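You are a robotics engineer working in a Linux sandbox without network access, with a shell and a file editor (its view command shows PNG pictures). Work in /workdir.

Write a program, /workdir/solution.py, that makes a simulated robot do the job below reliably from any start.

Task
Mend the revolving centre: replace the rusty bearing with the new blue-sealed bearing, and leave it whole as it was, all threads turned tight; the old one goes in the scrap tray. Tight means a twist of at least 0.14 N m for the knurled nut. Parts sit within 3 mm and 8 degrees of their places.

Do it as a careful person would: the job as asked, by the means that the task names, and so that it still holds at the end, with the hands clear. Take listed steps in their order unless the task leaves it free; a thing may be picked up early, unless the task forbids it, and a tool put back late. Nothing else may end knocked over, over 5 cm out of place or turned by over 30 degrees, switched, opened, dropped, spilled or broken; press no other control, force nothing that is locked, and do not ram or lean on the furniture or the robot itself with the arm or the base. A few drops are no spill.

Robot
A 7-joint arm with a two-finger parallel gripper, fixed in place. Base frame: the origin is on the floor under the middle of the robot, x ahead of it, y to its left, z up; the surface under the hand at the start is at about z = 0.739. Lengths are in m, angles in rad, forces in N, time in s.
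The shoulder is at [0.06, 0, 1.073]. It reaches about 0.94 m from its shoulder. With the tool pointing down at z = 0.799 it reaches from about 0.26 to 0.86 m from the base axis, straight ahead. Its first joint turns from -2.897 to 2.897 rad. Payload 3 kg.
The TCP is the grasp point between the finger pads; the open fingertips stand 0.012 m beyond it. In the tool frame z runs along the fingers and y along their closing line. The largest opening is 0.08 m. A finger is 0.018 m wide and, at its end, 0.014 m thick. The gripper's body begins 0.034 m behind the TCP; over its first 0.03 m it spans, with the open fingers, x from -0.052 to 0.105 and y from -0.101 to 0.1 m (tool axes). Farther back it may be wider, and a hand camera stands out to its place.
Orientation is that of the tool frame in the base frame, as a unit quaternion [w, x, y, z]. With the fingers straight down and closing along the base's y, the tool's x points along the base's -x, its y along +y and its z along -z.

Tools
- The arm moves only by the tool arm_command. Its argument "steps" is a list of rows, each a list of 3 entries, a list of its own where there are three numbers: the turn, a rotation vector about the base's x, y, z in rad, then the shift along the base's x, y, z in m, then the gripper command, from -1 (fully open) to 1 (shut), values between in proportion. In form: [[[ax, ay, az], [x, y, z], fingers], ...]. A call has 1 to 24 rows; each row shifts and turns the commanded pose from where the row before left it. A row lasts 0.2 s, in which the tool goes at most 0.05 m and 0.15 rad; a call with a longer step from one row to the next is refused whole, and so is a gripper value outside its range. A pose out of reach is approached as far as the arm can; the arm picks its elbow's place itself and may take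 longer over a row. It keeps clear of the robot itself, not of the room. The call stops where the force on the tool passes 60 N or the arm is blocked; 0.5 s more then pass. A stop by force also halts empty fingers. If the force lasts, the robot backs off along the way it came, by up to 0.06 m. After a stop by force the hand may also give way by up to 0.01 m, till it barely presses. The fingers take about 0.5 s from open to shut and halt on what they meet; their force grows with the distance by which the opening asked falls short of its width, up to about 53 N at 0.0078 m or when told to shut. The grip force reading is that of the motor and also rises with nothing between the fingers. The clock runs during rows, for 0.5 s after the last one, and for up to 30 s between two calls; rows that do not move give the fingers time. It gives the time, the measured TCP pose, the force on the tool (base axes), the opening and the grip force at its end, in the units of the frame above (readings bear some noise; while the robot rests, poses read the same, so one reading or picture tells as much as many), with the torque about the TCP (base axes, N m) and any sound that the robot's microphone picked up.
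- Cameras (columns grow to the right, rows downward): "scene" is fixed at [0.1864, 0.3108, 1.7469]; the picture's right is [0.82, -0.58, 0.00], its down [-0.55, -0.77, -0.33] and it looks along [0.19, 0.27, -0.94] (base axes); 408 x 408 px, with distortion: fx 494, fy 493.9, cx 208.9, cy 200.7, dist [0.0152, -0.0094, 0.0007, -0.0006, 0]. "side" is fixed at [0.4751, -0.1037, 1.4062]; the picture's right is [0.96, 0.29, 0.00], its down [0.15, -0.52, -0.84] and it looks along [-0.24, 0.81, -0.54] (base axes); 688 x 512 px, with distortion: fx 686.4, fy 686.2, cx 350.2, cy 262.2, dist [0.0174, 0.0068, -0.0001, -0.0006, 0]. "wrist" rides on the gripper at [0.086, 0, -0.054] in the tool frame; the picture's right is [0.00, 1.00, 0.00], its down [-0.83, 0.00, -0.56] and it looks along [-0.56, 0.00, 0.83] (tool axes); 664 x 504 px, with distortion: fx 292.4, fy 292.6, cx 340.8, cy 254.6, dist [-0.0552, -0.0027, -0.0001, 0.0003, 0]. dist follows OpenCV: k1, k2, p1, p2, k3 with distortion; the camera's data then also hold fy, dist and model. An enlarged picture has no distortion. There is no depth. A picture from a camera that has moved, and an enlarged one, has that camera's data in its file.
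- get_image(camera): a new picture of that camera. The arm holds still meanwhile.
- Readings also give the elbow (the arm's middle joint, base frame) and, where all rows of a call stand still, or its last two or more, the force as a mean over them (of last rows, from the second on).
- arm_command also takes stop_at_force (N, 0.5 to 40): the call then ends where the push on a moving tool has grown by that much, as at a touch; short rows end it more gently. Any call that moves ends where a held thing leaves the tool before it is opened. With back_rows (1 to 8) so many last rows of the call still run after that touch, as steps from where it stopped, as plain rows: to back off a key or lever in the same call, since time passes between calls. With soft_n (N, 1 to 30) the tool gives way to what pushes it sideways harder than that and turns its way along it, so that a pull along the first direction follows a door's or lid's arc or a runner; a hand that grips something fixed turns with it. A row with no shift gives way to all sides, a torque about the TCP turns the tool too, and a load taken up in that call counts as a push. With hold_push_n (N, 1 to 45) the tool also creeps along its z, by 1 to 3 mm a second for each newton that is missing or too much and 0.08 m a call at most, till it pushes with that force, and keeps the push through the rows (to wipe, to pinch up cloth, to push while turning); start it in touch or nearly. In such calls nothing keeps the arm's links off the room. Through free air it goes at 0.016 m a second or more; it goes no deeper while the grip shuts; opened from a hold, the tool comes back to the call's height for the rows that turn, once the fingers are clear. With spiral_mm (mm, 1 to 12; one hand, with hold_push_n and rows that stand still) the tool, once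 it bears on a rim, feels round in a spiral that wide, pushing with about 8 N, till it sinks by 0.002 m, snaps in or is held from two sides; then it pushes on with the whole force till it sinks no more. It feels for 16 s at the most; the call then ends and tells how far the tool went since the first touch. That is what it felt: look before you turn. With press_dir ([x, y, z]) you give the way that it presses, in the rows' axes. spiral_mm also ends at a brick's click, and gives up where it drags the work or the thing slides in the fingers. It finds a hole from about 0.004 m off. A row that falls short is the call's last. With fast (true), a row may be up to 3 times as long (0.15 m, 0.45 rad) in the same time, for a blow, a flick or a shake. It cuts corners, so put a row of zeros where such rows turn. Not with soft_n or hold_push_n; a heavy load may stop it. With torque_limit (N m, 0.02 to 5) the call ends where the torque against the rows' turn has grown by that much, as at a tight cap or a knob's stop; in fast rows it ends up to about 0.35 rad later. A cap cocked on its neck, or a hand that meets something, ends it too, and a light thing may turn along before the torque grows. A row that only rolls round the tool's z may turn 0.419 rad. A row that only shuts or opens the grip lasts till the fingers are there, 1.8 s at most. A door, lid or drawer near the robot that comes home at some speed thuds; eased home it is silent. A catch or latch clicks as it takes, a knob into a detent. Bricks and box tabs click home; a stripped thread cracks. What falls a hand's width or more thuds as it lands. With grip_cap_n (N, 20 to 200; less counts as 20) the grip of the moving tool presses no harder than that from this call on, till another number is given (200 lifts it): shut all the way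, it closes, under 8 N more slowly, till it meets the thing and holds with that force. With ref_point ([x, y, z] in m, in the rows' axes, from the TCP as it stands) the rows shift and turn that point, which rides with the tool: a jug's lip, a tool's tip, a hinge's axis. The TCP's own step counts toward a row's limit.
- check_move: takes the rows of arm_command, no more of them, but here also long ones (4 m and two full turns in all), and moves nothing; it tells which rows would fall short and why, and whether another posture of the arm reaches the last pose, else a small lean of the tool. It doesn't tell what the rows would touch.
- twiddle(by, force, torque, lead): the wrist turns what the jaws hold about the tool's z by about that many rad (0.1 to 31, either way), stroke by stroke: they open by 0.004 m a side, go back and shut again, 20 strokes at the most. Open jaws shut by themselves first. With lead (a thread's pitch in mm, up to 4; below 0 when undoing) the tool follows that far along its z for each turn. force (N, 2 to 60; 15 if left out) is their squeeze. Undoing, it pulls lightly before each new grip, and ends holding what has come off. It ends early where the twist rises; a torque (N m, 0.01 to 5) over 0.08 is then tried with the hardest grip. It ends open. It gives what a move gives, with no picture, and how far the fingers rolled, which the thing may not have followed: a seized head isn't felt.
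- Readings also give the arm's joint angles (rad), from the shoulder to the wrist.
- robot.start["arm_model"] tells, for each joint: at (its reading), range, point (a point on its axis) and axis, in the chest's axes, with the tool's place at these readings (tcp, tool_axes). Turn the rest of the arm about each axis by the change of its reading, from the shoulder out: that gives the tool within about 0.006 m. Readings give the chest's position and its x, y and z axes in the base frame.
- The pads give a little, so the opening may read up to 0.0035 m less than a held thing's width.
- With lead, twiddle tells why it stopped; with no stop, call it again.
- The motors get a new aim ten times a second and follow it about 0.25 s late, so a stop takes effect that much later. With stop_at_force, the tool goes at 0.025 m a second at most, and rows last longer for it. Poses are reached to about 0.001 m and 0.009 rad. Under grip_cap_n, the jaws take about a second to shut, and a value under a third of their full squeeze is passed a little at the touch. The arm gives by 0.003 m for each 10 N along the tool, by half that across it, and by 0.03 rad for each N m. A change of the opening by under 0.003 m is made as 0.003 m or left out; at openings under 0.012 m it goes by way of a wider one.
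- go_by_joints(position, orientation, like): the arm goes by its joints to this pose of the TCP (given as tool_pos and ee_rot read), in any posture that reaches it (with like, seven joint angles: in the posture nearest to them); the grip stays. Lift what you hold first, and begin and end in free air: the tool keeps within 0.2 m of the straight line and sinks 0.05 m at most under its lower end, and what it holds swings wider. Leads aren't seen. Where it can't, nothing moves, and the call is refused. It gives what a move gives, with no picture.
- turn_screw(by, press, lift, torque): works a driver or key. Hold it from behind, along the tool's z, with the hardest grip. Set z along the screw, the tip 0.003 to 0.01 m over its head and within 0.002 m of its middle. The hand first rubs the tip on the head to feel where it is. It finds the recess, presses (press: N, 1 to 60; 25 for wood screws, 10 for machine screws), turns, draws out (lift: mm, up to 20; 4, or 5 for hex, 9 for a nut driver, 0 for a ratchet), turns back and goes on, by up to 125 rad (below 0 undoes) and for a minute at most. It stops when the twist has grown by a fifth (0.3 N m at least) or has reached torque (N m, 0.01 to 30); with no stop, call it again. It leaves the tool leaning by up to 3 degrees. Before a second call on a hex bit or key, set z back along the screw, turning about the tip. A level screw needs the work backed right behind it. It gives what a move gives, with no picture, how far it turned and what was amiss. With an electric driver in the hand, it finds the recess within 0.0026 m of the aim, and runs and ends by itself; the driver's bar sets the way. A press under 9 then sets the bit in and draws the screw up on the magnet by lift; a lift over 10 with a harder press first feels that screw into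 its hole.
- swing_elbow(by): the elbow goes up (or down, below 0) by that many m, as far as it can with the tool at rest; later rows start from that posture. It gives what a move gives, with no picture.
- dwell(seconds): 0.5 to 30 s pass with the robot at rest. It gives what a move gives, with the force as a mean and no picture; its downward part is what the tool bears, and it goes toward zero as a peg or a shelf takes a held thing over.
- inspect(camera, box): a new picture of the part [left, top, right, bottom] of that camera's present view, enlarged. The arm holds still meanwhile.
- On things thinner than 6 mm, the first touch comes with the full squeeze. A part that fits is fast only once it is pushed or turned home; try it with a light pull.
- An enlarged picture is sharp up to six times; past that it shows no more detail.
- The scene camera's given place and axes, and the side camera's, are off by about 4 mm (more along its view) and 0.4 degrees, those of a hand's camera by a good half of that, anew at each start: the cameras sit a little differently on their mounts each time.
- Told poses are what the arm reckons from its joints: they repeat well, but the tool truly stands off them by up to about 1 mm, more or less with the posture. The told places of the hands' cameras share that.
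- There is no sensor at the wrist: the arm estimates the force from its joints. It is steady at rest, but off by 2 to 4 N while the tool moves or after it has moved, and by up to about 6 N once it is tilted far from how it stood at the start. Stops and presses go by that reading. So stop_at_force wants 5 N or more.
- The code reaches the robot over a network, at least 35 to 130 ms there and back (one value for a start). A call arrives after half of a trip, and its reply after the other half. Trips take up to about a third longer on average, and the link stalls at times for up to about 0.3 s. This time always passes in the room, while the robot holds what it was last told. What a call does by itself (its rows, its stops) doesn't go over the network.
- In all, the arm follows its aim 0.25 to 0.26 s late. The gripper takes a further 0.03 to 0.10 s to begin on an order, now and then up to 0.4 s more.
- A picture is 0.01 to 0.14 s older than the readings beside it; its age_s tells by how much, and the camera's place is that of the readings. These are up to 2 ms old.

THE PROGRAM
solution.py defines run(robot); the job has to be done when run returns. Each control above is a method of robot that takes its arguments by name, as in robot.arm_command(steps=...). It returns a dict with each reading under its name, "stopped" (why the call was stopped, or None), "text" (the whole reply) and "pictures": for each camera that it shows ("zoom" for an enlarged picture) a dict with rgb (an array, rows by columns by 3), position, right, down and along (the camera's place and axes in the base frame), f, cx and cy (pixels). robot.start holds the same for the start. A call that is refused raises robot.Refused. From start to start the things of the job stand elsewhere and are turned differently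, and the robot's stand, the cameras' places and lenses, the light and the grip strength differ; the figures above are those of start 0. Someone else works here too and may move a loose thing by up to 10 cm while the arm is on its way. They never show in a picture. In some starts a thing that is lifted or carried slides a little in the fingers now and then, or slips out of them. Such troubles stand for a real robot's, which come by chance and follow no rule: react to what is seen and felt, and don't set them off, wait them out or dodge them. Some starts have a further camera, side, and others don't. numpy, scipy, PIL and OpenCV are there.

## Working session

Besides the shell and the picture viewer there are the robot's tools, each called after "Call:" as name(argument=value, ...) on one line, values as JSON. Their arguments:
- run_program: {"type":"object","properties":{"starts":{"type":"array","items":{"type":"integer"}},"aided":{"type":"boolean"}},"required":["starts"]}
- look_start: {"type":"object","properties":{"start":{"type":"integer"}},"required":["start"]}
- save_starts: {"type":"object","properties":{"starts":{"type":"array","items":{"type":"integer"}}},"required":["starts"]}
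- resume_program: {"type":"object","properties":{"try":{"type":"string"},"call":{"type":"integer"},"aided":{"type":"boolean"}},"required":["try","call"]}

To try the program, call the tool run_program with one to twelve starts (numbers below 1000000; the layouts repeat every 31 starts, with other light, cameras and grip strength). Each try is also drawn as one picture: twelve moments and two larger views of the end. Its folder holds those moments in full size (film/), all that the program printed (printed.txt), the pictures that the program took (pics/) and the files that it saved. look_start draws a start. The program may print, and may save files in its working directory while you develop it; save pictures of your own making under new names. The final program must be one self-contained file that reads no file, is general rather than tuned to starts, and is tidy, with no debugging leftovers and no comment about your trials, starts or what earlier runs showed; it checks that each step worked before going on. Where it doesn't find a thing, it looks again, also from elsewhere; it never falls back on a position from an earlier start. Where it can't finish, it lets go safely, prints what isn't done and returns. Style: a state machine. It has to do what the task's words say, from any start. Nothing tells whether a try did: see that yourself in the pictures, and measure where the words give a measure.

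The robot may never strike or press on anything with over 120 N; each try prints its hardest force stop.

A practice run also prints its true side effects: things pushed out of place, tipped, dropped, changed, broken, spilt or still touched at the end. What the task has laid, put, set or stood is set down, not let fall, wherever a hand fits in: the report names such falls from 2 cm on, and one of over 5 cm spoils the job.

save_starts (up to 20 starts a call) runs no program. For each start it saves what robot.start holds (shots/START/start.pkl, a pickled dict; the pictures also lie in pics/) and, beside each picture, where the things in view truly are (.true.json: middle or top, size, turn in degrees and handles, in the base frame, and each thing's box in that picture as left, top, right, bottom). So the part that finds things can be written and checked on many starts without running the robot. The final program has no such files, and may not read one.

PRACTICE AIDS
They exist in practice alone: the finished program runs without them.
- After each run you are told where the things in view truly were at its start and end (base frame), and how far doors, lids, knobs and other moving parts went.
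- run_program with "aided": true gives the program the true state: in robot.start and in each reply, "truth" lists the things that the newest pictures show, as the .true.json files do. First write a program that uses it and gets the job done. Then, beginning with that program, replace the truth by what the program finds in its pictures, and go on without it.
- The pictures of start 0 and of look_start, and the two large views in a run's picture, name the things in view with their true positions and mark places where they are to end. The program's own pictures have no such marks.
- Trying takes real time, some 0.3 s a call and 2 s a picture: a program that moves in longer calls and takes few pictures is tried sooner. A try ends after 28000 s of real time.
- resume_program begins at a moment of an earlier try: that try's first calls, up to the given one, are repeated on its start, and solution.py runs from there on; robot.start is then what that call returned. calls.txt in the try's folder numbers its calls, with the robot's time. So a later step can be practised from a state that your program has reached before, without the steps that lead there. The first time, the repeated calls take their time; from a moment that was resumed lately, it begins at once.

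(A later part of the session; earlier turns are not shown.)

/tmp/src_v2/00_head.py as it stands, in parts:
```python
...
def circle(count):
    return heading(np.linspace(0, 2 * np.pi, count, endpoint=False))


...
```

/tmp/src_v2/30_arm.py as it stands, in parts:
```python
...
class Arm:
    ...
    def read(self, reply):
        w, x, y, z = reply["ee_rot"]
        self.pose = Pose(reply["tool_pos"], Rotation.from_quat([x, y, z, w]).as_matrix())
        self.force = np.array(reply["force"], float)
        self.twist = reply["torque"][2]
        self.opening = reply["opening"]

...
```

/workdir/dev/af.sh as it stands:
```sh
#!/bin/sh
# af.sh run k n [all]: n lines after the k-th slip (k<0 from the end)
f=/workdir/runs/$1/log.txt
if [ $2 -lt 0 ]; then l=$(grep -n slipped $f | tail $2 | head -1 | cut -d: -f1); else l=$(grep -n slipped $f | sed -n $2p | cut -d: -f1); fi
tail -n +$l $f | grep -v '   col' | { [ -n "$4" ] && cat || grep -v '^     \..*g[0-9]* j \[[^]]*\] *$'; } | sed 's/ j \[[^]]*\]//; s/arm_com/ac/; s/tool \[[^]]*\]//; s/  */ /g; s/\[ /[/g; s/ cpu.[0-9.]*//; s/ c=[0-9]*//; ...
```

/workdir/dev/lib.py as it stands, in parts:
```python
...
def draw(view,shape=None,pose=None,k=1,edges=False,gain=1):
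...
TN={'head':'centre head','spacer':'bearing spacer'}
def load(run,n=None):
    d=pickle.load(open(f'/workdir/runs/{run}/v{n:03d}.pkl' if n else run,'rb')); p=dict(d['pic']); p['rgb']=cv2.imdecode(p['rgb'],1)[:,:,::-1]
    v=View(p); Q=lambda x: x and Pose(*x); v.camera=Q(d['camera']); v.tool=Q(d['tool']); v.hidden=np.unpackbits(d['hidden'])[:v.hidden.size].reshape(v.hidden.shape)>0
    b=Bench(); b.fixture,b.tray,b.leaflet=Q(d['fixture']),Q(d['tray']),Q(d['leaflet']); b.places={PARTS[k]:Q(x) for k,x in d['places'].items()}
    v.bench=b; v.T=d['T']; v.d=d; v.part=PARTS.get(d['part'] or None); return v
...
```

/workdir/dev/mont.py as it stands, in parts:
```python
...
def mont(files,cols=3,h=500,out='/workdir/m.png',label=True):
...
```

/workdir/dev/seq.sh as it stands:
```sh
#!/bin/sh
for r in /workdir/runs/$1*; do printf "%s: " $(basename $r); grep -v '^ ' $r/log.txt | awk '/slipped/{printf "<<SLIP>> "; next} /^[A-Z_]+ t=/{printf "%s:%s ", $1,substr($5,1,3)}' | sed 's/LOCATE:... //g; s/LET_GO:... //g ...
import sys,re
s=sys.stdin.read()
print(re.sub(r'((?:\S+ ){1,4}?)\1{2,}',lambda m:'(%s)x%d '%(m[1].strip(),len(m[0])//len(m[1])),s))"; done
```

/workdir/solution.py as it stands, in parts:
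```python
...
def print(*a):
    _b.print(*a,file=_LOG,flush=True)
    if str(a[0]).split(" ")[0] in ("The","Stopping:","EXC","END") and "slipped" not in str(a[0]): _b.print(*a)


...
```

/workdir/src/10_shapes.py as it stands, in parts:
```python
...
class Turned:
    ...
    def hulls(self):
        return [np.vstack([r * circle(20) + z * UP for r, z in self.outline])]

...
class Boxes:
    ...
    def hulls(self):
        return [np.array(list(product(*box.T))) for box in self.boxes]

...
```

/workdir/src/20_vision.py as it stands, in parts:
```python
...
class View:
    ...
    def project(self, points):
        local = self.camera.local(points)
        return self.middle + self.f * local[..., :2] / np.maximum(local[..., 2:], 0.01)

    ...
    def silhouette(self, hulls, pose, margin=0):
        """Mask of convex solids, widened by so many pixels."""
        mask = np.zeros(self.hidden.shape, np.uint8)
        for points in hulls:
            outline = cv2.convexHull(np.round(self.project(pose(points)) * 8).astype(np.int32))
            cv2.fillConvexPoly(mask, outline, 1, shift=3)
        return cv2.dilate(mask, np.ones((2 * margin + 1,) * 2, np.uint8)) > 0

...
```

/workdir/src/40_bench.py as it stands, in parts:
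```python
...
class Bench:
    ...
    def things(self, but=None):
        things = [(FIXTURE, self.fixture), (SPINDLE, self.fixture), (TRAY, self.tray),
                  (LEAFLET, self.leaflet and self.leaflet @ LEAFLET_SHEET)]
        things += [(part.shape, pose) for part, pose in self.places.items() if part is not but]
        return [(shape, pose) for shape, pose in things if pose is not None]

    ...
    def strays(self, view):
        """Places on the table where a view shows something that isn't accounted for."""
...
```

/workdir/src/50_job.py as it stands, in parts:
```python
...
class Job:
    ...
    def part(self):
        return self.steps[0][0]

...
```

Call:
run_program(starts=[3,6,8,23,28,29,9,10,12,14,24,2], aided=true)

```text
start 3: the program ran to its end; ended at 726 s after 543 calls; force stops 0; side effects: none; picture: runs/031_start3/film.png
truly, at the start (base frame, m): blue-sealed bearing middle [0.393, -0.476, 0.74], turned -43.0 degrees; centre head middle [0.625, -0.358, 0.842], turned -140.0 degrees; scrap top [0.458, -0.332, 0.74], turned -103.0 degrees
truly, at the end (base frame, m): blue-sealed bearing middle [0.625, -0.359, 0.807], turned -21.0 degrees; centre head middle [0.625, -0.359, 0.842], turned -146.0 degrees; rusty bearing middle [0.459, -0.332, 0.746], turned -147.0 degrees; scrap top [0.458, -0.332, 0.74], turned -103.0 degrees; scrap tray middle [0.458, -0.332, 0.752], turned -103.0 degrees
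The twists [0.04, 0.17, 0.15, 0.33] open -0.02 True
The revolving centre is mended.
END t=726 left 0 fixture [ 625.3 -358.4  735.3]

start 6: the program ran to its end; ended at 627 s after 442 calls; force stops 0; side effects: none; picture: runs/031_start6/film.png
truly, at the start (base frame, m): blue-sealed bearing middle [0.507, 0.679, 0.745], turned 47.0 degrees; centre head middle [0.367, 0.689, 0.846], turned -49.0 degrees; scrap top [0.309, 0.554, 0.745], turned -118.0 degrees
truly, at the end (base frame, m): blue-sealed bearing middle [0.507, 0.679, 0.745], turned 47.0 degrees; bearing spacer middle [0.367, 0.689, 0.826], turned -49.0 degrees; red-sealed bearing middle [0.367, 0.689, 0.839], turned -49.0 degrees; centre head middle [0.452, 0.448, 0.779], turned 158.0 degrees; knurled nut middle [0.253, 0.669, 0.745], turned 74.0 degrees; rusty bearing middle [0.367, 0.689, 0.812], turned -49.0 degrees; scrap top [0.309, 0.554, 0.745], turned -118.0 degrees; scrap tray middle [0.309, 0.554, 0.756], turned -118.0 degrees
Stopping: the knurled nut isn't to be found
END t=627 left 10 fixture [366.1 688.6 738.2]

start 8: the program ran to its end; ended at 2021 s after 1497 calls; force stops 0; side effects: lc small on the floor; picture: runs/031_start8/film.png
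truly, at the start (base frame, m): blue-sealed bearing middle [0.424, 0.691, 0.739], turned -31.0 degrees; centre head middle [0.335, 0.677, 0.841], turned -32.0 degrees; scrap top [0.609, 0.55, 0.739], turned -32.0 degrees
truly, at the end (base frame, m): blue-sealed bearing middle [0.335, 0.678, 0.806], turned -16.0 degrees; bearing spacer middle [0.335, 0.678, 0.82], turned -38.0 degrees; centre head middle [0.188, 0.615, 0.774], turned -22.0 degrees; knurled nut middle [0.309, 0.514, 0.739], turned 40.0 degrees; rusty bearing middle [0.609, 0.555, 0.745], turned -55.0 degrees; scrap top [0.609, 0.551, 0.739], turned -32.0 degrees; scrap tray middle [0.609, 0.551, 0.751], turned -32.0 degrees
Stopping: too many tries with the red-sealed bearing
END t=2021 left 4 fixture [334.3 677.3 733.2]

start 23: the program ran to its end; ended at 748 s after 517 calls; force stops 0; side effects: none; picture: runs/031_start23/film.png
truly, at the start (base frame, m): blue-sealed bearing middle [0.207, 0.521, 0.753], turned 163.0 degrees; centre head middle [0.233, 0.732, 0.855], turned -32.0 degrees; scrap top [0.39, 0.698, 0.753], turned 41.0 degrees; scrap tray middle [0.39, 0.698, 0.765], turned 41.0 degrees
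truly, at the end (base frame, m): blue-sealed bearing middle [0.207, 0.521, 0.753], turned 163.0 degrees; bearing spacer middle [0.27, 0.594, 0.761], turned 63.0 degrees; red-sealed bearing middle [0.353, 0.499, 0.752], turned -61.0 degrees; centre head middle [0.103, 0.716, 0.788], turned 9.0 degrees; knurled nut middle [0.096, 0.547, 0.753], turned -51.0 degrees; rusty bearing middle [0.233, 0.732, 0.82], turned -32.0 degrees; scrap top [0.39, 0.698, 0.753], turned 41.0 degrees; scrap tray middle [0.39, 0.698, 0.765], turned 41.0 degrees
Stopping: too many tries with the spacer
END t=748 left 8 fixture [233.2 731.3 748.2]

start 28: the program ran to its end; ended at 745 s after 528 calls; force stops 0; side effects: none; picture: runs/031_start28/film.png
truly, at the start (base frame, m): blue-sealed bearing middle [0.534, 0.397, 0.739], turned 17.0 degrees; centre head middle [0.578, 0.491, 0.84], turned -77.0 degrees; scrap top [0.684, 0.208, 0.739], turned -77.0 degrees
truly, at the end (base frame, m): blue-sealed bearing middle [0.578, 0.491, 0.806], turned 102.0 degrees; centre head middle [0.578, 0.491, 0.84], turned -51.0 degrees; rusty bearing middle [0.688, 0.21, 0.745], turned -102.0 degrees; scrap top [0.684, 0.208, 0.739], turned -77.0 degrees; scrap tray middle [0.684, 0.208, 0.75], turned -77.0 degrees; centre leaflet middle [0.813, 0.51, 0.866], turned -85.0 degrees
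The twists [0.0, 0.18, 0.17, 0.17, 0.26, 0.59] open 0.07 True
The revolving centre is mended.
END t=745 left 0 fixture [577.6 491.3 733.3]

start 29: the program ran to its end; ended at 2325 s after 1021 calls; force stops 0; side effects: none; picture: runs/031_start29/film.png
truly, at the start (base frame, m): blue-sealed bearing middle [0.558, 0.378, 0.744], turned 123.0 degrees; centre head middle [0.686, 0.419, 0.846], turned -79.0 degrees; scrap top [0.78, 0.131, 0.744], turned -79.0 degrees
truly, at the end (base frame, m): blue-sealed bearing middle [0.558, 0.378, 0.744], turned 123.0 degrees; bearing spacer middle [0.686, 0.419, 0.825], turned -79.0 degrees; red-sealed bearing middle [0.686, 0.419, 0.838], turned -79.0 degrees; centre head middle [0.259, 0.53, 0.765], turned 19.0 degrees; knurled nut middle [0.686, 0.419, 0.851], turned -59.0 degrees; rusty bearing middle [0.686, 0.419, 0.811], turned -79.0 degrees; scrap top [0.78, 0.131, 0.744], turned -79.0 degrees; scrap tray middle [0.78, 0.131, 0.756], turned -79.0 degrees
Stopping: too many tries with the head
END t=2325 left 11 fixture [686.1 419.2 738. ]

start 9: the program ran to its end; ended at 495 s after 372 calls; force stops 0; side effects: lc worn was dropped, not set down; picture: runs/031_start9/film.png
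truly, at the start (base frame, m): blue-sealed bearing middle [0.483, 0.502, 0.751], turned -134.0 degrees; centre head middle [0.452, 0.606, 0.852], turned -54.0 degrees; scrap top [0.553, 0.366, 0.751], turned 155.0 degrees
truly, at the end (base frame, m): thrust washer middle [0.452, 0.606, 0.809], turned -54.0 degrees; blue-sealed bearing middle [0.475, 0.495, 0.751], turned -134.0 degrees; bearing spacer middle [0.317, 0.476, 0.753], turned -38.0 degrees; red-sealed bearing middle [0.288, 0.487, 0.75], turned -47.0 degrees; centre head middle [0.301, 0.643, 0.785], turned -34.0 degrees; knurled nut middle [0.373, 0.466, 0.751], turned 11.0 degrees; rusty bearing middle [0.603, 0.48, 0.751], turned -163.0 degrees; scrap top [0.553, 0.366, 0.751], turned 155.0 degrees; scrap tray middle [0.553, 0.366, 0.762], turned 155.0 degrees; centre leaflet middle [0.671, 0.649, 0.878], turned -57.0 degrees
Stopping: the rusty bearing isn't to be found
END t=495 left 7 fixture [452.1 605.8 745.7]

start 10: the program ran to its end; ended at 669 s after 475 calls; force stops 0; side effects: none; picture: runs/031_start10/film.png
truly, at the start (base frame, m): blue-sealed bearing middle [0.418, 0.422, 0.737], turned -34.0 degrees; centre head middle [0.454, 0.663, 0.839], turned -60.0 degrees; scrap top [0.562, 0.508, 0.737], turned 102.0 degrees
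truly, at the end (base frame, m): thrust washer middle [0.454, 0.663, 0.796], turned -60.0 degrees; blue-sealed bearing middle [0.454, 0.663, 0.804], turned -21.0 degrees; centre head middle [0.454, 0.663, 0.839], turned 4.0 degrees; rusty bearing middle [0.565, 0.508, 0.743], turned -62.0 degrees; scrap top [0.562, 0.508, 0.737], turned 102.0 degrees; scrap tray middle [0.562, 0.508, 0.749], turned 102.0 degrees
The twists [0.13, 0.57] open 0.15 True
The revolving centre is mended.
END t=669 left 0 fixture [453.7 662.4 732. ]

start 12: the program ran to its end; ended at 921 s after 615 calls; force stops 0; side effects: none; picture: runs/031_start12/film.png
truly, at the start (base frame, m): blue-sealed bearing middle [0.255, 0.653, 0.743], turned -156.0 degrees; centre head middle [0.251, 0.762, 0.844], turned -35.0 degrees; scrap top [0.52, 0.622, 0.743], turned -35.0 degrees
truly, at the end (base frame, m): blue-sealed bearing middle [0.251, 0.762, 0.81], turned -158.0 degrees; centre head middle [0.251, 0.762, 0.844], turned -38.0 degrees; rusty bearing middle [0.52, 0.622, 0.749], turned -26.0 degrees; scrap top [0.52, 0.622, 0.743], turned -35.0 degrees; scrap tray middle [0.52, 0.622, 0.754], turned -35.0 degrees
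The twists [0.13, 0.25, 0.29, 0.31, 0.45] open 0.13 True
The revolving centre is mended.
END t=921 left 0 fixture [250.9 762.2 738. ]

start 14: the program ran to its end; ended at 624 s after 483 calls; force stops 0; side effects: lc small on the floor; picture: runs/031_start14/film.png
truly, at the start (base frame, m): blue-sealed bearing middle [0.42, 0.348, 0.755], turned 2.0 degrees; centre head middle [0.463, 0.552, 0.857], turned -59.0 degrees; scrap top [0.651, 0.315, 0.755], turned -59.0 degrees
truly, at the end (base frame, m): blue-sealed bearing middle [0.463, 0.553, 0.822], turned 42.0 degrees; bearing spacer middle [0.463, 0.552, 0.836], turned -32.0 degrees; centre head middle [0.344, 0.653, 0.79], turned -15.0 degrees; knurled nut middle [0.312, 0.483, 0.755], turned -45.0 degrees; rusty bearing middle [0.653, 0.318, 0.761], turned -85.0 degrees; scrap top [0.651, 0.315, 0.755], turned -59.0 degrees; scrap tray middle [0.651, 0.315, 0.767], turned -59.0 degrees
Stopping: the red-sealed bearing isn't to be found
END t=624 left 4 fixture [462.3 552.9 750.7]

start 24: the program ran to its end; ended at 771 s after 547 calls; force stops 0; side effects: none; picture: runs/031_start24/film.png
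truly, at the start (base frame, m): blue-sealed bearing middle [0.43, 0.44, 0.739], turned 108.0 degrees; centre head middle [0.432, 0.606, 0.84], turned -55.0 degrees; scrap top [0.639, 0.385, 0.739], turned -55.0 degrees
truly, at the end (base frame, m): blue-sealed bearing middle [0.433, 0.606, 0.806], turned 165.0 degrees; centre head middle [0.433, 0.607, 0.84], turned 11.0 degrees; rusty bearing middle [0.649, 0.392, 0.745], turned 3.0 degrees; scrap top [0.639, 0.385, 0.739], turned -55.0 degrees; scrap tray middle [0.639, 0.385, 0.75], turned -55.0 degrees
The twists [-0.03, 0.19, 0.33] open -0.04 True
The revolving centre is mended.
END t=771 left 0 fixture [431.7 606.6 733.8]

start 2: the program ran to its end; ended at 792 s after 535 calls; force stops 0; side effects: none; picture: runs/031_start2/film.png
truly, at the start (base frame, m): blue-sealed bearing middle [0.499, 0.701, 0.745], turned -61.0 degrees; centre head middle [0.486, 0.581, 0.847], turned -56.0 degrees; scrap top [0.688, 0.356, 0.745], turned -56.0 degrees
truly, at the end (base frame, m): blue-sealed bearing middle [0.486, 0.581, 0.812], turned -87.0 degrees; centre head middle [0.486, 0.581, 0.847], turned 17.0 degrees; rusty bearing middle [0.689, 0.356, 0.751], turned -77.0 degrees; scrap top [0.688, 0.356, 0.745], turned -56.0 degrees; scrap tray middle [0.688, 0.356, 0.757], turned -56.0 degrees
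The twists [0.14, 0.38, 0.42, 0.41, 0.33, 0.36, 0.36, 0.32, 0.18, 0.11, 0.13, 0.09, 0.17] open -0.02 False
The twists [0.03, 0.33] open 0.01 True
The revolving centre is mended.
END t=792 left 0 fixture [485.6 580.6 739.7]
```

```bash
cd /workdir; dev/seq.sh 031; for s in 6 9 23 29; do echo == $s; dev/af.sh 031_start$s -1 400 | grep -v 'lying 0.[0-3]' | head -24; done
```

```text
031_start10: -hea !! S G:hea down -knu -red -spa -rus +blu G:spa offer !! S +spa S G:red offer !! S G:red down +red G:knu offer !! +knu G:hea offer !! +hea OK
031_start12: -hea -knu -red !! -spa !! S -rus G:blu offer !! S G:blu down +blu G:spa offer !! S +spa G:red offer !! S (G:red down)x10 +red +knu G:hea offer !! OK
031_start14: -hea -knu !! -red -spa !! S G:spa down -rus G:blu offer !! S +blu S G:spa down !! S G:spa down +spa G:red offer !! S GIVE_UP:red 
031_start2: -hea !! S G:hea down -knu !! -red -spa -rus !! S G:rus down G:blu down !! G:blu down +blu G:spa offer !! S +spa G:red offer !! S +red +knu TIGHTEN:knu G:hea offer !! +hea OK
031_start23: -hea !! S -knu !! -red !! S -spa !! S S G:spa S G:spa S S (G:spa down)x9 GIVE_UP:spa 
031_start24: G:hea pull !! -hea -knu !! S G:knu down -red !! S -spa -rus !! S (G:rus down)x3 G:blu offer !! S +blu +spa G:red offer !! S +red +knu G:hea offer !! S +hea OK
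031_start28: -hea !! S G:hea down -knu -red !! S -spa -rus S G:blu offer !! S +blu G:spa offer !! S G:spa down !! S G:spa offer !! S +spa +red +knu G:hea offer !! OK
031_start29: -hea !! (S)x12 GIVE_UP:hea 
031_start3: -hea !! -knu !! S G:knu down -red G:spa pull !! -spa -rus !! G:rus down +blu G:spa offer !! S +spa G:red offer !! S +red +knu G:hea offer !! S +hea OK
031_start6: -hea !! S G:hea down S down -knu !! (S)x3 GIVE_UP:knu 
031_start8: -hea !! -knu -red -spa !! -rus G:blu offer !! -blu !! +blu S +spa G:red offer !! (S)x12 GIVE_UP:red 
031_start9: G:hea pull !! -hea !! -knu !! S G:knu down -red -spa !! S -rus !! S GIVE_UP:rus 
== 6
The knurled nut slipped out of the fingers.
LET_GO t=249 knurled nut PARKED true [-113.1 -19.6 6.8] tilt 0
LOCATE t=251 knurled nut PARKED true [-113.1 -19.6 6.8] tilt 0
 fit v49 measure 0.01 mid [-141.8 -11.9 -0.5] tilt 23.6 true [-113.1 -19.6 6.8] tilt 0
SEARCH t=257 knurled nut PARKED true [-113.1 -19.6 6.8] tilt 0
 fit v51 on_spindle 0.38 mid [-4.2 -0.6 103.1] tilt 9.5 true [-113.1 -19.6 6.8] tilt 0
 fit v75 lying 0.86 mid [139.3 -8.4 5.8] tilt 0.3 true [-113.1 -19.6 6.8] tilt 0
 fit v76 lying 0.90 mid [84.5 -239.6 40.2] tilt 0.2 true [-113.1 -19.6 6.8] tilt 0
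 fit v78 on_spindle 0.55 mid [-6.7 -3.6 114.9] tilt 7.2 true [-113.1 -19.6 6.8] tilt 0
LOCATE t=298 knurled nut PARKED true [-113.1 -19.6 6.8] tilt 0
 fit v79 match_on_spindle 0.59 mid [-6. -14.2 117.9] tilt 0.1 true [-113.1 -19.6 6.8] tilt 0
 fit v79 match_on_spindle 0.58 mid [-5.2 -10.5 113.6] tilt 5.4 true [-113.1 -19.6 6.8] tilt 0
 fit v79 match_on_spindle 0.20 mid [0.1 0. 108.6] tilt 0.0 true [-113.1 -19.6 6.8] tilt 0
 fit v80 match_on_spindle 0.70 mid [10.5 -15.1 120.2] tilt 0.2 true [-113.1 -19.6 6.8] tilt 0
 fit v80 match_on_spindle 0.18 mid [0.1 0.1 108. ] tilt 0.0 true [-113.1 -19.6 6.8] tilt 0
 fit v81 match_on_spindle 0.59 mid [-15.3 -2.1 118.1] tilt 0.3 true [-113.1 -19.6 6.8] tilt 0
 fit v81 match_on_spindle 0.55 mid [-10.8 -0.7 112.8] tilt 9.1 true [-113.1 -19.6 6.8] tilt 0
 fit v81 match_on_spindle 0.24 mid [0. -0. 108.8] tilt 0.0 true [-113.1 -19.6 6.8] tilt 0
SEARCH t=310 knurled nut PARKED true [-113.1 -19.6 6.8] tilt 0
 fit v83 on_spindle 0.26 mid [-2.6 -7. 112.9] tilt 17.2 true [-113.1 -19.6 6.8] tilt 0
 fit v107 lying 0.83 mid [139.5 -8.2 6. ] tilt 0.3 true [-113.1 -19.6 6.8] tilt 0
 fit v108 lying 0.91 mid [84.7 -239.4 40.2] tilt 0.3 true [-113.1 -19.6 6.8] tilt 0
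 fit v110 on_spindle 0.55 mid [-6.7 -3.5 113.3] tilt 14.1 true [-113.1 -19.6 6.8] tilt 0
 fit v125 lying 0.42 mid [-13.1 39.5 14.2] tilt 87.1 true [-113.1 -19.6 6.8] tilt 0
== 9
The rusty bearing slipped out of the fingers.
LET_GO t=291 rusty bearing SCRAPPED true [150.9 -125.8 5.3] tilt 180
LOCATE t=293 rusty bearing SCRAPPED true [150.9 -125.8 5.3] tilt 180
 fit v64 measure 0.10 mid [30.4 -103.3 -0.2] tilt 3.0 true [150.9 -125.8 5.3] tilt 180
SEARCH t=295 rusty bearing SCRAPPED true [150.9 -125.8 5.3] tilt 180
 fit v66 on_spindle 0.28 mid [-5.2 -4.6 69.4] tilt 11.7 true [150.9 -125.8 5.3] tilt 180
 fit v90 lying 0.88 mid [-149.7 37.9 39.7] tilt 0.4 true [150.9 -125.8 5.3] tilt 180
 fit v91 lying 0.74 mid [-77.9 -139.8 6.9] tilt 1.2 true [150.9 -125.8 5.3] tilt 180
 fit v92 lying 0.77 mid [-162.9 -118.1 2.8] tilt 0.4 true [150.9 -125.8 5.3] tilt 180
 fit v93 lying 0.82 mid [-133.9 -129.4 6.6] tilt 0.4 true [150.9 -125.8 5.3] tilt 180
 fit v95 on_spindle 0.19 mid [-6.1 -9.3 75.4] tilt 16.7 true [150.9 -125.8 5.3] tilt 180
 fit v121 on_spindle 0.18 mid [-5.3 -3.8 65. ] tilt 34.0 tool true [150.9 -125.8 5.3] tilt 180
 fit v137 lying 0.40 mid [41.8 -16.8 -1.8] tilt 71.9 tool true [150.9 -125.8 5.3] tilt 180
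 fit v142 on_spindle 0.20 mid [-2.3 1.9 71.2] tilt 27.7 true [150.9 -125.8 5.3] tilt 180
 fit v164 on_spindle 0.21 mid [-0.2 -3.9 72.6] tilt 32.1 true [150.9 -125.8 5.3] tilt 180
 fit v188 lying 0.40 mid [9.8 46.7 8.8] tilt 87.9 true [150.9 -125.8 5.3] tilt 180
 fit v190 on_spindle 0.19 mid [-2.1 -4.2 70.3] tilt 28.5 true [150.9 -125.8 5.3] tilt 180
Stopping: the rusty bearing isn't to be found
GIVE_UP t=461 rusty bearing SCRAPPED true [150.9 -125.8 5.3] tilt 180
Not done: lay in the scrap tray the rusty bearing.
Not done: fit the blue.
Not done: fit the spacer.
Not done: fit the red.
Not done: fit the knurled nut.
== 23
The spacer slipped out of the fingers.
LET_GO t=312 spacer PARKED true [21.8 -86.3 12.8] tilt 90
LOCATE t=314 spacer PARKED true [21.8 -86.3 12.8] tilt 90
 fit v113 measure 0.04 mid [30.5 -143.1 18.3] tilt 7.0 true [21.8 -86.3 12.8] tilt 90
SEARCH t=316 spacer PARKED true [21.8 -86.3 12.8] tilt 90
 fit v115 on_spindle 0.24 mid [-2.8 0.6 85.6] tilt 16.7 true [21.8 -86.3 12.8] tilt 90
 fit v118 lying 0.50 mid [123.5 -233.2 4.3] tilt 30.9 true [21.8 -86.3 12.8] tilt 90
 fit v119 lying 0.78 mid [-24.7 -210.1 4.7] tilt 0.3 true [21.8 -86.3 12.8] tilt 90
 fit v120 lying 0.88 mid [-129.1 -14.8 38.9] tilt 0.2 true [21.8 -86.3 12.8] tilt 90
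 fit v121 lying 0.69 mid [-136. -184.8 5.6] tilt 1.3 true [21.8 -86.3 12.8] tilt 90
 fit v125 lying 0.83 mid [121.4 -232.9 4.7] tilt 0.7 true [21.8 -86.3 12.8] tilt 90
LOCATE t=320 spacer PARKED true [21.8 -86.3 12.8] tilt 90
 fit v131 measure 0.45 mid [120.6 -232.1 1.3] tilt 0.4 true [21.8 -86.3 12.8] tilt 90
 fit v132 measure 0.41 mid [120.6 -235.1 5.6] tilt 4.1 true [21.8 -86.3 12.8] tilt 90
 fit v133 measure 0.50 mid [120. -232.4 1.8] tilt 1.0 true [21.8 -86.3 12.8] tilt 90
 fit v134 measure 0.45 mid [121.8 -232.5 3.4] tilt 3.0 true [21.8 -86.3 12.8] tilt 90
 fit v135 measure 0.45 mid [119.7 -233. 1.3] tilt 0.6 true [21.8 -86.3 12.8] tilt 90
SEARCH t=361 spacer PARKED true [21.8 -86.3 12.8] tilt 90
 fit v137 on_spindle 0.22 mid [-1.7 -9.4 90.8] tilt 29.7 true [21.8 -86.3 12.8] tilt 90
 fit v138 lying 0.55 mid [123.4 -232. 4.9] tilt 17.1 true [21.8 -86.3 12.8] tilt 90
 fit v139 lying 0.76 mid [-24.5 -210. 4.8] tilt 0.7 true [21.8 -86.3 12.8] tilt 90
 fit v140 lying 0.89 mid [-129. -14.5 38.6] tilt 0.2 true [21.8 -86.3 12.8] tilt 90
 fit v141 lying 0.70 mid [-135.5 -184.9 6.6] tilt 1.5 true [21.8 -86.3 12.8] tilt 90
 fit v143 lying 0.84 mid [121.4 -232.8 5.2] tilt 0.7 true [21.8 -86.3 12.8] tilt 90
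== 29
The head slipped out of the fingers.
LET_GO t=35 head PARKED true [-320.1 160.8 25. ] tilt 109
LOCATE t=36 head PARKED true [-412.1 115.8 27. ] tilt 90
 fit v11 measure 0.00 mid [-120.6 74.8 31.3] tilt 0.0 true [-427.1 110.8 27. ] tilt 90
SEARCH t=38 head PARKED true [-427.1 110.8 27. ] tilt 90
 fit v13 on_spindle 0.27 mid [2.2 3.7 94.1] tilt 3.0 true [-427.1 110.8 27. ] tilt 90
 fit v35 lying 0.80 mid [-127.2 -39. 6.4] tilt 0.7 true [-427.1 110.8 27. ] tilt 90
 fit v37 on_spindle 0.26 mid [8.1 -3.2 96.3] tilt 12.4 true [-427.1 110.8 27. ] tilt 90
 fit v57 lying 0.43 mid [72. 11.8 5.8] tilt 55.5 true [-427.1 110.8 27. ] tilt 90
 fit v60 on_spindle 0.59 mid [-8.8 -7.5 119.7] tilt 5.3 tool true [-427.1 110.8 27. ] tilt 90
LOCATE t=148 head PARKED true [-427.1 110.8 27. ] tilt 90
 fit v61 match_on_spindle 0.28 mid [-8.1 -4.9 105. ] tilt 0.3 true [-427.1 110.8 27. ] tilt 90
 fit v61 match_on_spindle 0.30 mid [-4.7 -5.2 112.7] tilt 15.0 true [-427.1 110.8 27. ] tilt 90
 fit v62 match_on_spindle 0.16 mid [-0.7 -13.2 113.3] tilt 0.9 true [-427.1 110.8 27. ] tilt 90
 fit v62 match_on_spindle 0.34 mid [-2.7 2.7 109.5] tilt 23.5 true [-427.1 110.8 27. ] tilt 90
 fit v63 match_on_spindle 0.25 mid [-17.3 4. 115.9] tilt 1.0 true [-427.1 110.8 27. ] tilt 90
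 fit v63 match_on_spindle 0.18 mid [0.9 -2. 118.2] tilt 32.4 true [-427.1 110.8 27. ] tilt 90
SEARCH t=162 head PARKED true [-427.1 110.8 27. ] tilt 90
 fit v65 on_spindle 0.28 mid [1.8 2.8 95.3] tilt 2.7 true [-427.1 110.8 27. ] tilt 90
 fit v85 lying 0.81 mid [-126.8 -39. 6.5] tilt 0.7 true [-427.1 110.8 27. ] tilt 90
 fit v87 on_spindle 0.29 mid [8.6 -3.2 96.1] tilt 12.0 true [-427.1 110.8 27. ] tilt 90
 fit v105 lying 0.43 mid [72.1 11.6 5.7] tilt 55.6 true [-427.1 110.8 27. ] tilt 90
 fit v109 on_spindle 0.70 mid [-3.5 -4.6 101.1] tilt 10.4 tool true [-427.1 110.8 27. ] tilt 90
LOCATE t=270 head PARKED true [-427.1 110.8 27. ] tilt 90
```

```bash
cd /workdir && cat > /tmp/t2.py <<'EOF'
exec(open('/workdir/dev/lib.py').read())
ims=[]
for run,n in (('031_start6',50),('031_start9',65),('031_start29',12),('031_start6',77),('031_start9',94),('031_start29',36)):
    v=load(run,n); b=v.bench; print(v.d['wide'],v.rgb.shape)
    spots=b.strays(v); bare=b.bare_table[-1][1]
    im=draw(v); im[bare]=im[bare]*0.7+np.array([0,70,0])
    for shape,pose in b.things():
        m=v.silhouette(shape.hulls(),pose,3).astype(np.uint8); cv2.drawContours(im,cv2.findContours(m,cv2.RETR_LIST,1)[0],-1,(255,255,0),1)
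    for s in spots: cv2.circle(im,tuple(v.project(s).astype(int).tolist()),5,(0,0,255),2)
    t=np.array(v.T[TN.get(v.part.name,v.part.name)]['centre']); cv2.circle(im,tuple(v.project(t).astype(int).tolist()),30,(255,0,255),1)
    print(len(spots)); ims.append(im)
mont(ims)
EOF
python3 /tmp/t2.py; cat dev/mont.py
```

```text
True (504, 664, 3)
8
True (504, 664, 3)
9
True (504, 664, 3)
5
True (504, 664, 3)
6
True (504, 664, 3)
11
True (504, 664, 3)
5
import sys,cv2,numpy as np,glob,os
def mont(files,cols=3,h=500,out='/workdir/m.png',label=True):
    I=[]
    for f in files:
        im=cv2.imread(f) if isinstance(f,str) else f
        im=cv2.resize(im,(int(im.shape[1]*h/im.shape[0]),h),interpolation=cv2.INTER_AREA if h<im.shape[0] else cv2.INTER_CUBIC)
        if label and isinstance(f,str): cv2.putText(im,os.path.basename(f)[:-4],(3,14),0,0.5,(0,255,255),1)
        I.append(im)
    rows=[np.hstack(I[i:i+cols]) for i in range(0,len(I),cols)]
    W=max(r.shape[1] for r in rows)
    cv2.imwrite(out,np.vstack([np.pad(r,((0,0),(0,W-r.shape[1]),(0,0))) for r in rows]))
if __name__=='__main__':
    d=sys.argv[1]
    if d=='last': d=sorted(glob.glob('/workdir/runs/*'),key=os.path.getmtime)[-1]
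    elif d.isdigit(): d=glob.glob(f'/workdir/runs/{int(d):03d}_*')[0]
    fs=[]
    for n in sys.argv[4:]: fs+=sorted(glob.glob(f'{d}/{n}.png'))
    mont(fs,int(sys.argv[2]),int(sys.argv[3]))
```

View /workdir/m.png

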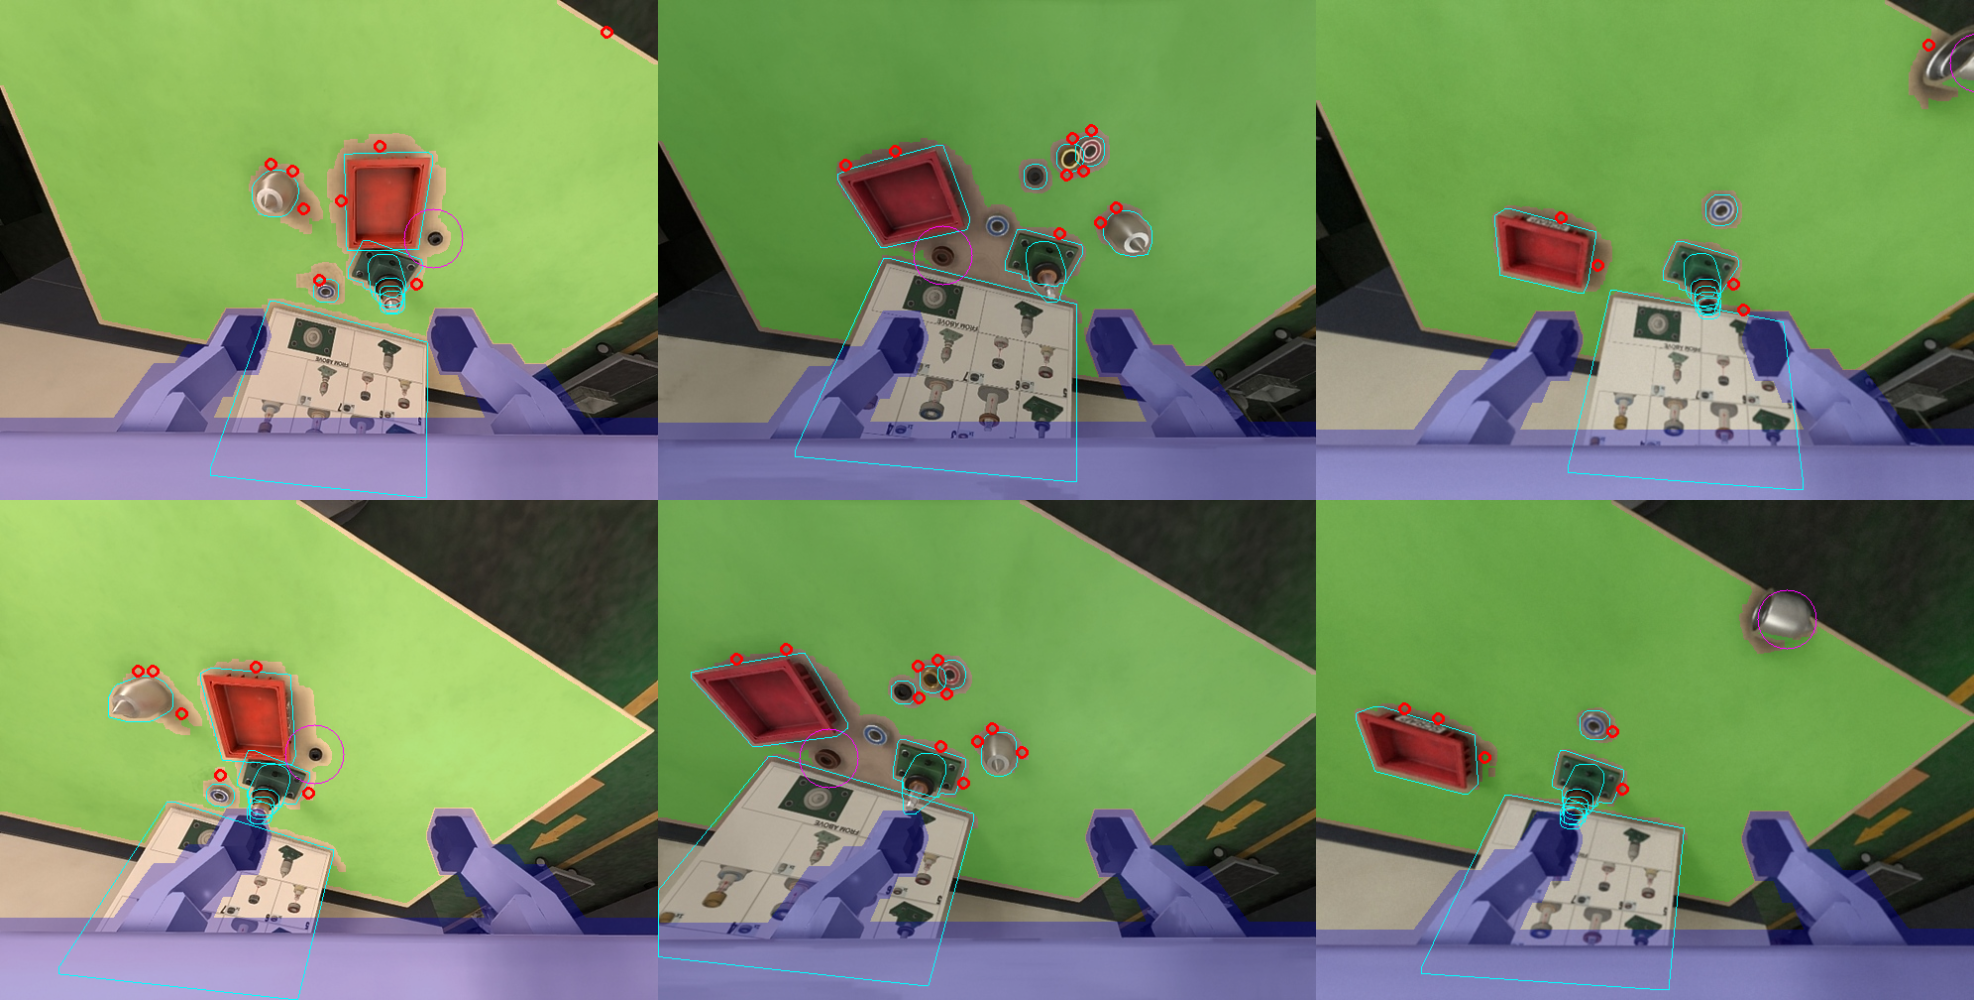

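```bash
cd /workdir && W=150 dev/af.sh 031_start23 -1 900 | grep -v 'lying 0.[0-3]\|LET_GO\|LOCATE' | sed -n '22,100p' | sed 's/stopped in row/st/'
```

```text
 fit v151 measure 0.44 mid [121. -230.8 -0.1] tilt 1.1 true [21.8 -86.3 12.8] tilt 90
 fit v152 measure 0.42 mid [120.7 -235.2 5.7] tilt 3.8 true [21.8 -86.3 12.8] tilt 90
 fit v153 measure 0.49 mid [120.4 -232.4 1.5] tilt 0.9 true [21.8 -86.3 12.8] tilt 90
 fit v154 measure 0.44 mid [120. -232.6 1.8] tilt 0.6 true [21.8 -86.3 12.8] tilt 90
 fit v155 measure 0.51 mid [119.8 -232.7 1.6] tilt 0.6 true [21.8 -86.3 12.8] tilt 90
GRIP t=409 spacer PARKED true [21.8 -86.3 12.8] tilt 90
 . 287 ac 5 t416.9 [119.6 -232.4 12. ] lag [0.2 -0.3 -3.9] F [-1.8 -1.5 3. ] Tz 0.05 o43.9 g0 st 5: TOUCH
SEARCH t=419 spacer PARKED true [21.8 -86.3 12.8] tilt 90
 fit v157 lying 0.77 mid [-24.5 -209.9 4.7] tilt 0.6 true [21.8 -86.3 12.8] tilt 90
 fit v158 lying 0.88 mid [-129.1 -14.4 38.6] tilt 0.2 true [21.8 -86.3 12.8] tilt 90
 fit v159 lying 0.70 mid [-135.3 -185. 7. ] tilt 1.8 true [21.8 -86.3 12.8] tilt 90
 fit v161 lying 0.86 mid [121.5 -232.7 4.6] tilt 0.8 true [21.8 -86.3 12.8] tilt 90
 fit v162 lying 0.84 mid [121.4 -232.7 5. ] tilt 0.7 true [21.8 -86.3 12.8] tilt 90
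 fit v169 lying 0.53 mid [123.2 -232. 5.6] tilt 16.9 true [21.8 -86.3 12.8] tilt 90
 fit v170 measure 0.44 mid [120.7 -231. 0.2] tilt 1.1 true [21.8 -86.3 12.8] tilt 90
 fit v171 measure 0.43 mid [121.2 -237. 6.7] tilt 3.6 true [21.8 -86.3 12.8] tilt 90
 fit v172 measure 0.50 mid [120.3 -232.4 1.7] tilt 0.7 true [21.8 -86.3 12.8] tilt 90
GRIP t=453 spacer PARKED true [21.8 -86.3 12.8] tilt 90
 . 315 ac 5 t458.8 [119.7 -232.7 11.9] lag [0.6 0.2 -3.7] F [-1.8 -1.9 2.3] Tz 0.21 o43.9 g0 st 5: TOUCH
SEARCH t=461 spacer PARKED true [21.8 -86.3 12.8] tilt 90
 fit v174 lying 0.77 mid [-24.5 -210.2 5.1] tilt 0.5 true [21.8 -86.3 12.8] tilt 90
 fit v175 lying 0.90 mid [-129.1 -14.7 38.8] tilt 0.3 true [21.8 -86.3 12.8] tilt 90
 fit v176 lying 0.69 mid [-135.4 -185.2 7.1] tilt 1.5 true [21.8 -86.3 12.8] tilt 90
 fit v178 lying 0.83 mid [121.3 -233. 5.1] tilt 0.6 true [21.8 -86.3 12.8] tilt 90
 fit v179 lying 0.83 mid [121.4 -233. 5.3] tilt 0.6 true [21.8 -86.3 12.8] tilt 90
 fit v186 lying 0.54 mid [123.3 -232.3 5.2] tilt 17.1 true [21.8 -86.3 12.8] tilt 90
 fit v187 measure 0.44 mid [120.7 -231.3 0.3] tilt 0.8 true [21.8 -86.3 12.8] tilt 90
 fit v188 measure 0.40 mid [120.8 -234.9 5.5] tilt 4.2 true [21.8 -86.3 12.8] tilt 90
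 fit v189 measure 0.50 mid [120.6 -232.5 1.6] tilt 0.6 true [21.8 -86.3 12.8] tilt 90
 fit v190 measure 0.44 mid [122. -232.8 3.3] tilt 3.2 true [21.8 -86.3 12.8] tilt 90
 fit v191 measure 0.48 mid [119.6 -233.1 1.4] tilt 0.4 true [21.8 -86.3 12.8] tilt 90
SEARCH t=504 spacer PARKED true [21.8 -86.3 12.8] tilt 90
 fit v193 on_spindle 0.24 mid [3.6 2.1 79.8] tilt 35.5 true [21.8 -86.3 12.8] tilt 90
 fit v194 lying 0.54 mid [123.4 -232.2 4.9] tilt 17.0 true [21.8 -86.3 12.8] tilt 90
 fit v218 lying 0.77 mid [-24.6 -210.1 4.6] tilt 0.4 true [21.8 -86.3 12.8] tilt 90
 fit v219 lying 0.88 mid [-129. -14.9 39. ] tilt 0.3 true [21.8 -86.3 12.8] tilt 90
 fit v220 lying 0.70 mid [-135.8 -184.9 6.1] tilt 1.3 true [21.8 -86.3 12.8] tilt 90
 fit v222 lying 0.84 mid [121.4 -233. 5.1] tilt 0.6 true [21.8 -86.3 12.8] tilt 90
 fit v224 on_spindle 0.26 mid [-1.1 -9.2 92.4] tilt 11.0 true [21.8 -86.3 12.8] tilt 90
 fit v226 lying 0.72 mid [23.1 -86.9 15.2] tilt 89.8 true [21.8 -86.3 12.8] tilt 90
 fit v227 measure 0.88 mid [21.9 -86.2 13.9] tilt 89.9 true [21.8 -86.3 12.8] tilt 90
GRIP t=557 spacer PARKED true [21.8 -86.3 12.8] tilt 90
 fit v228 measure_hold 0.91 mid [22.2 -86.6 13.7] tilt 90.0 true [21.8 -86.3 12.8] tilt 90
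SET_DOWN t=564 spacer PARKED true [21.8 -86.3 12.8] tilt 90
 fit v229 measure_hold 0.90 mid [40. -139.8 26.7] tilt 79.4 true [38.8 -139.3 26.8] tilt 101
 fit v230 measure 0.65 mid [34.6 -137.6 11.6] tilt 86.7 true [35.8 -139.3 12.8] tilt 90
GRIP t=580 spacer PARKED true [35.8 -139.3 12.8] tilt 90
 fit v231 measure_hold 0.81 mid [36.1 -138.7 13.7] tilt 89.7 true [35.8 -138.3 12.8] tilt 90
SET_DOWN t=590 spacer PARKED true [35.8 -138.3 12.8] tilt 90
 fit v232 measure_hold 0.81 mid [40. -140.2 27. ] tilt 73.6 true [39.8 -140.3 26.8] tilt 107
 fit v233 measure 0.40 mid [33.3 -135.9 13.3] tilt 78.7 true [35.8 -135.3 12.8] tilt 90
 fit v234 measure 0.55 mid [36.8 -135.9 14.5] tilt 85.9 true [35.8 -135.3 12.8] tilt 90
GRIP t=604 spacer PARKED true [35.8 -135.3 12.8] tilt 90
 fit v235 measure_hold 0.88 mid [37.1 -136. 13.7] tilt 89.9 true [35.8 -135.3 12.8] tilt 90
SET_DOWN t=612 spacer PARKED true [35.8 -135.3 12.8] tilt 90
 fit v236 measure_hold 0.89 mid [40.5 -139.7 26.8] tilt 79.4 true [39.8 -139.3 25.8] tilt 101
 fit v237 measure 0.66 mid [36.4 -134.1 13.6] tilt 86.9 true [37.8 -134.3 12.8] tilt 90
GRIP t=623 spacer PARKED true [37.8 -134.3 12.8] tilt 90
 fit v238 measure_hold 0.81 mid [38. -134.9 13.7] tilt 90.0 true [37.8 -134.3 12.8] tilt 90
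SET_DOWN t=631 spacer PARKED true [37.8 -134.3 12.8] tilt 90
 fit v239 measure_hold 0.79 mid [40.6 -141. 26.5] tilt 79.4 true [39.8 -140.3 25.8] tilt 101
 fit v240 measure 0.66 mid [35.6 -138.2 13.8] tilt 86.8 true [36.8 -138.3 12.8] tilt 90
GRIP t=642 spacer PARKED true [36.8 -138.3 12.8] tilt 90
 fit v241 measure_hold 0.83 mid [36.9 -138.6 13.7] tilt 90.0 true [36.8 -138.3 12.8] tilt 90
SET_DOWN t=651 spacer PARKED true [36.8 -138.3 12.8] tilt 90
 fit v242 measure_hold 0.81 mid [39.9 -139.9 26.1] tilt 79.3 true [39.8 -139.3 25.8] tilt 101
 fit v243 measure 0.44 mid [33.9 -138.1 14.4] tilt 81.0 true [37.8 -136.3 12.8] tilt 90
 fit v244 measure 0.59 mid [37.8 -136.6 14.5] tilt 86.9 true [37.8 -136.3 12.8] tilt 90
GRIP t=665 spacer PARKED true [37.8 -136.3 12.8] tilt 90
 fit v245 measure_hold 0.87 mid [38.1 -136.2 13.7] tilt 89.9 true [37.8 -136.3 12.8] tilt 90
SET_DOWN t=672 spacer PARKED true [37.8 -136.3 12.8] tilt 90
 fit v246 measure_hold 0.89 mid [39.8 -139.8 26.7] tilt 79.6 true [39.8 -139.3 26.8] tilt 101
 fit v247 measure 0.67 mid [36.5 -134.6 13.6] tilt 87.4 true [37.8 -135.3 12.8] tilt 90
GRIP t=683 spacer PARKED true [37.8 -135.3 12.8] tilt 90
 fit v248 measure_hold 0.79 mid [37.9 -135.2 13.7] tilt 90.0 true [37.8 -135.3 12.8] tilt 90
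SET_DOWN t=690 spacer PARKED true [37.8 -135.3 12.8] tilt 90
 fit v249 measure_hold 0.80 mid [40.2 -139.7 26.8] tilt 79.2 true [39.8 -139.3 26.8] tilt 101
 fit v250 measure 0.66 mid [33.3 -140.7 13.7] tilt 87.0 true [34.8 -140.3 12.8] tilt 90
GRIP t=701 spacer PARKED true [34.8 -140.3 12.8] tilt 90
```

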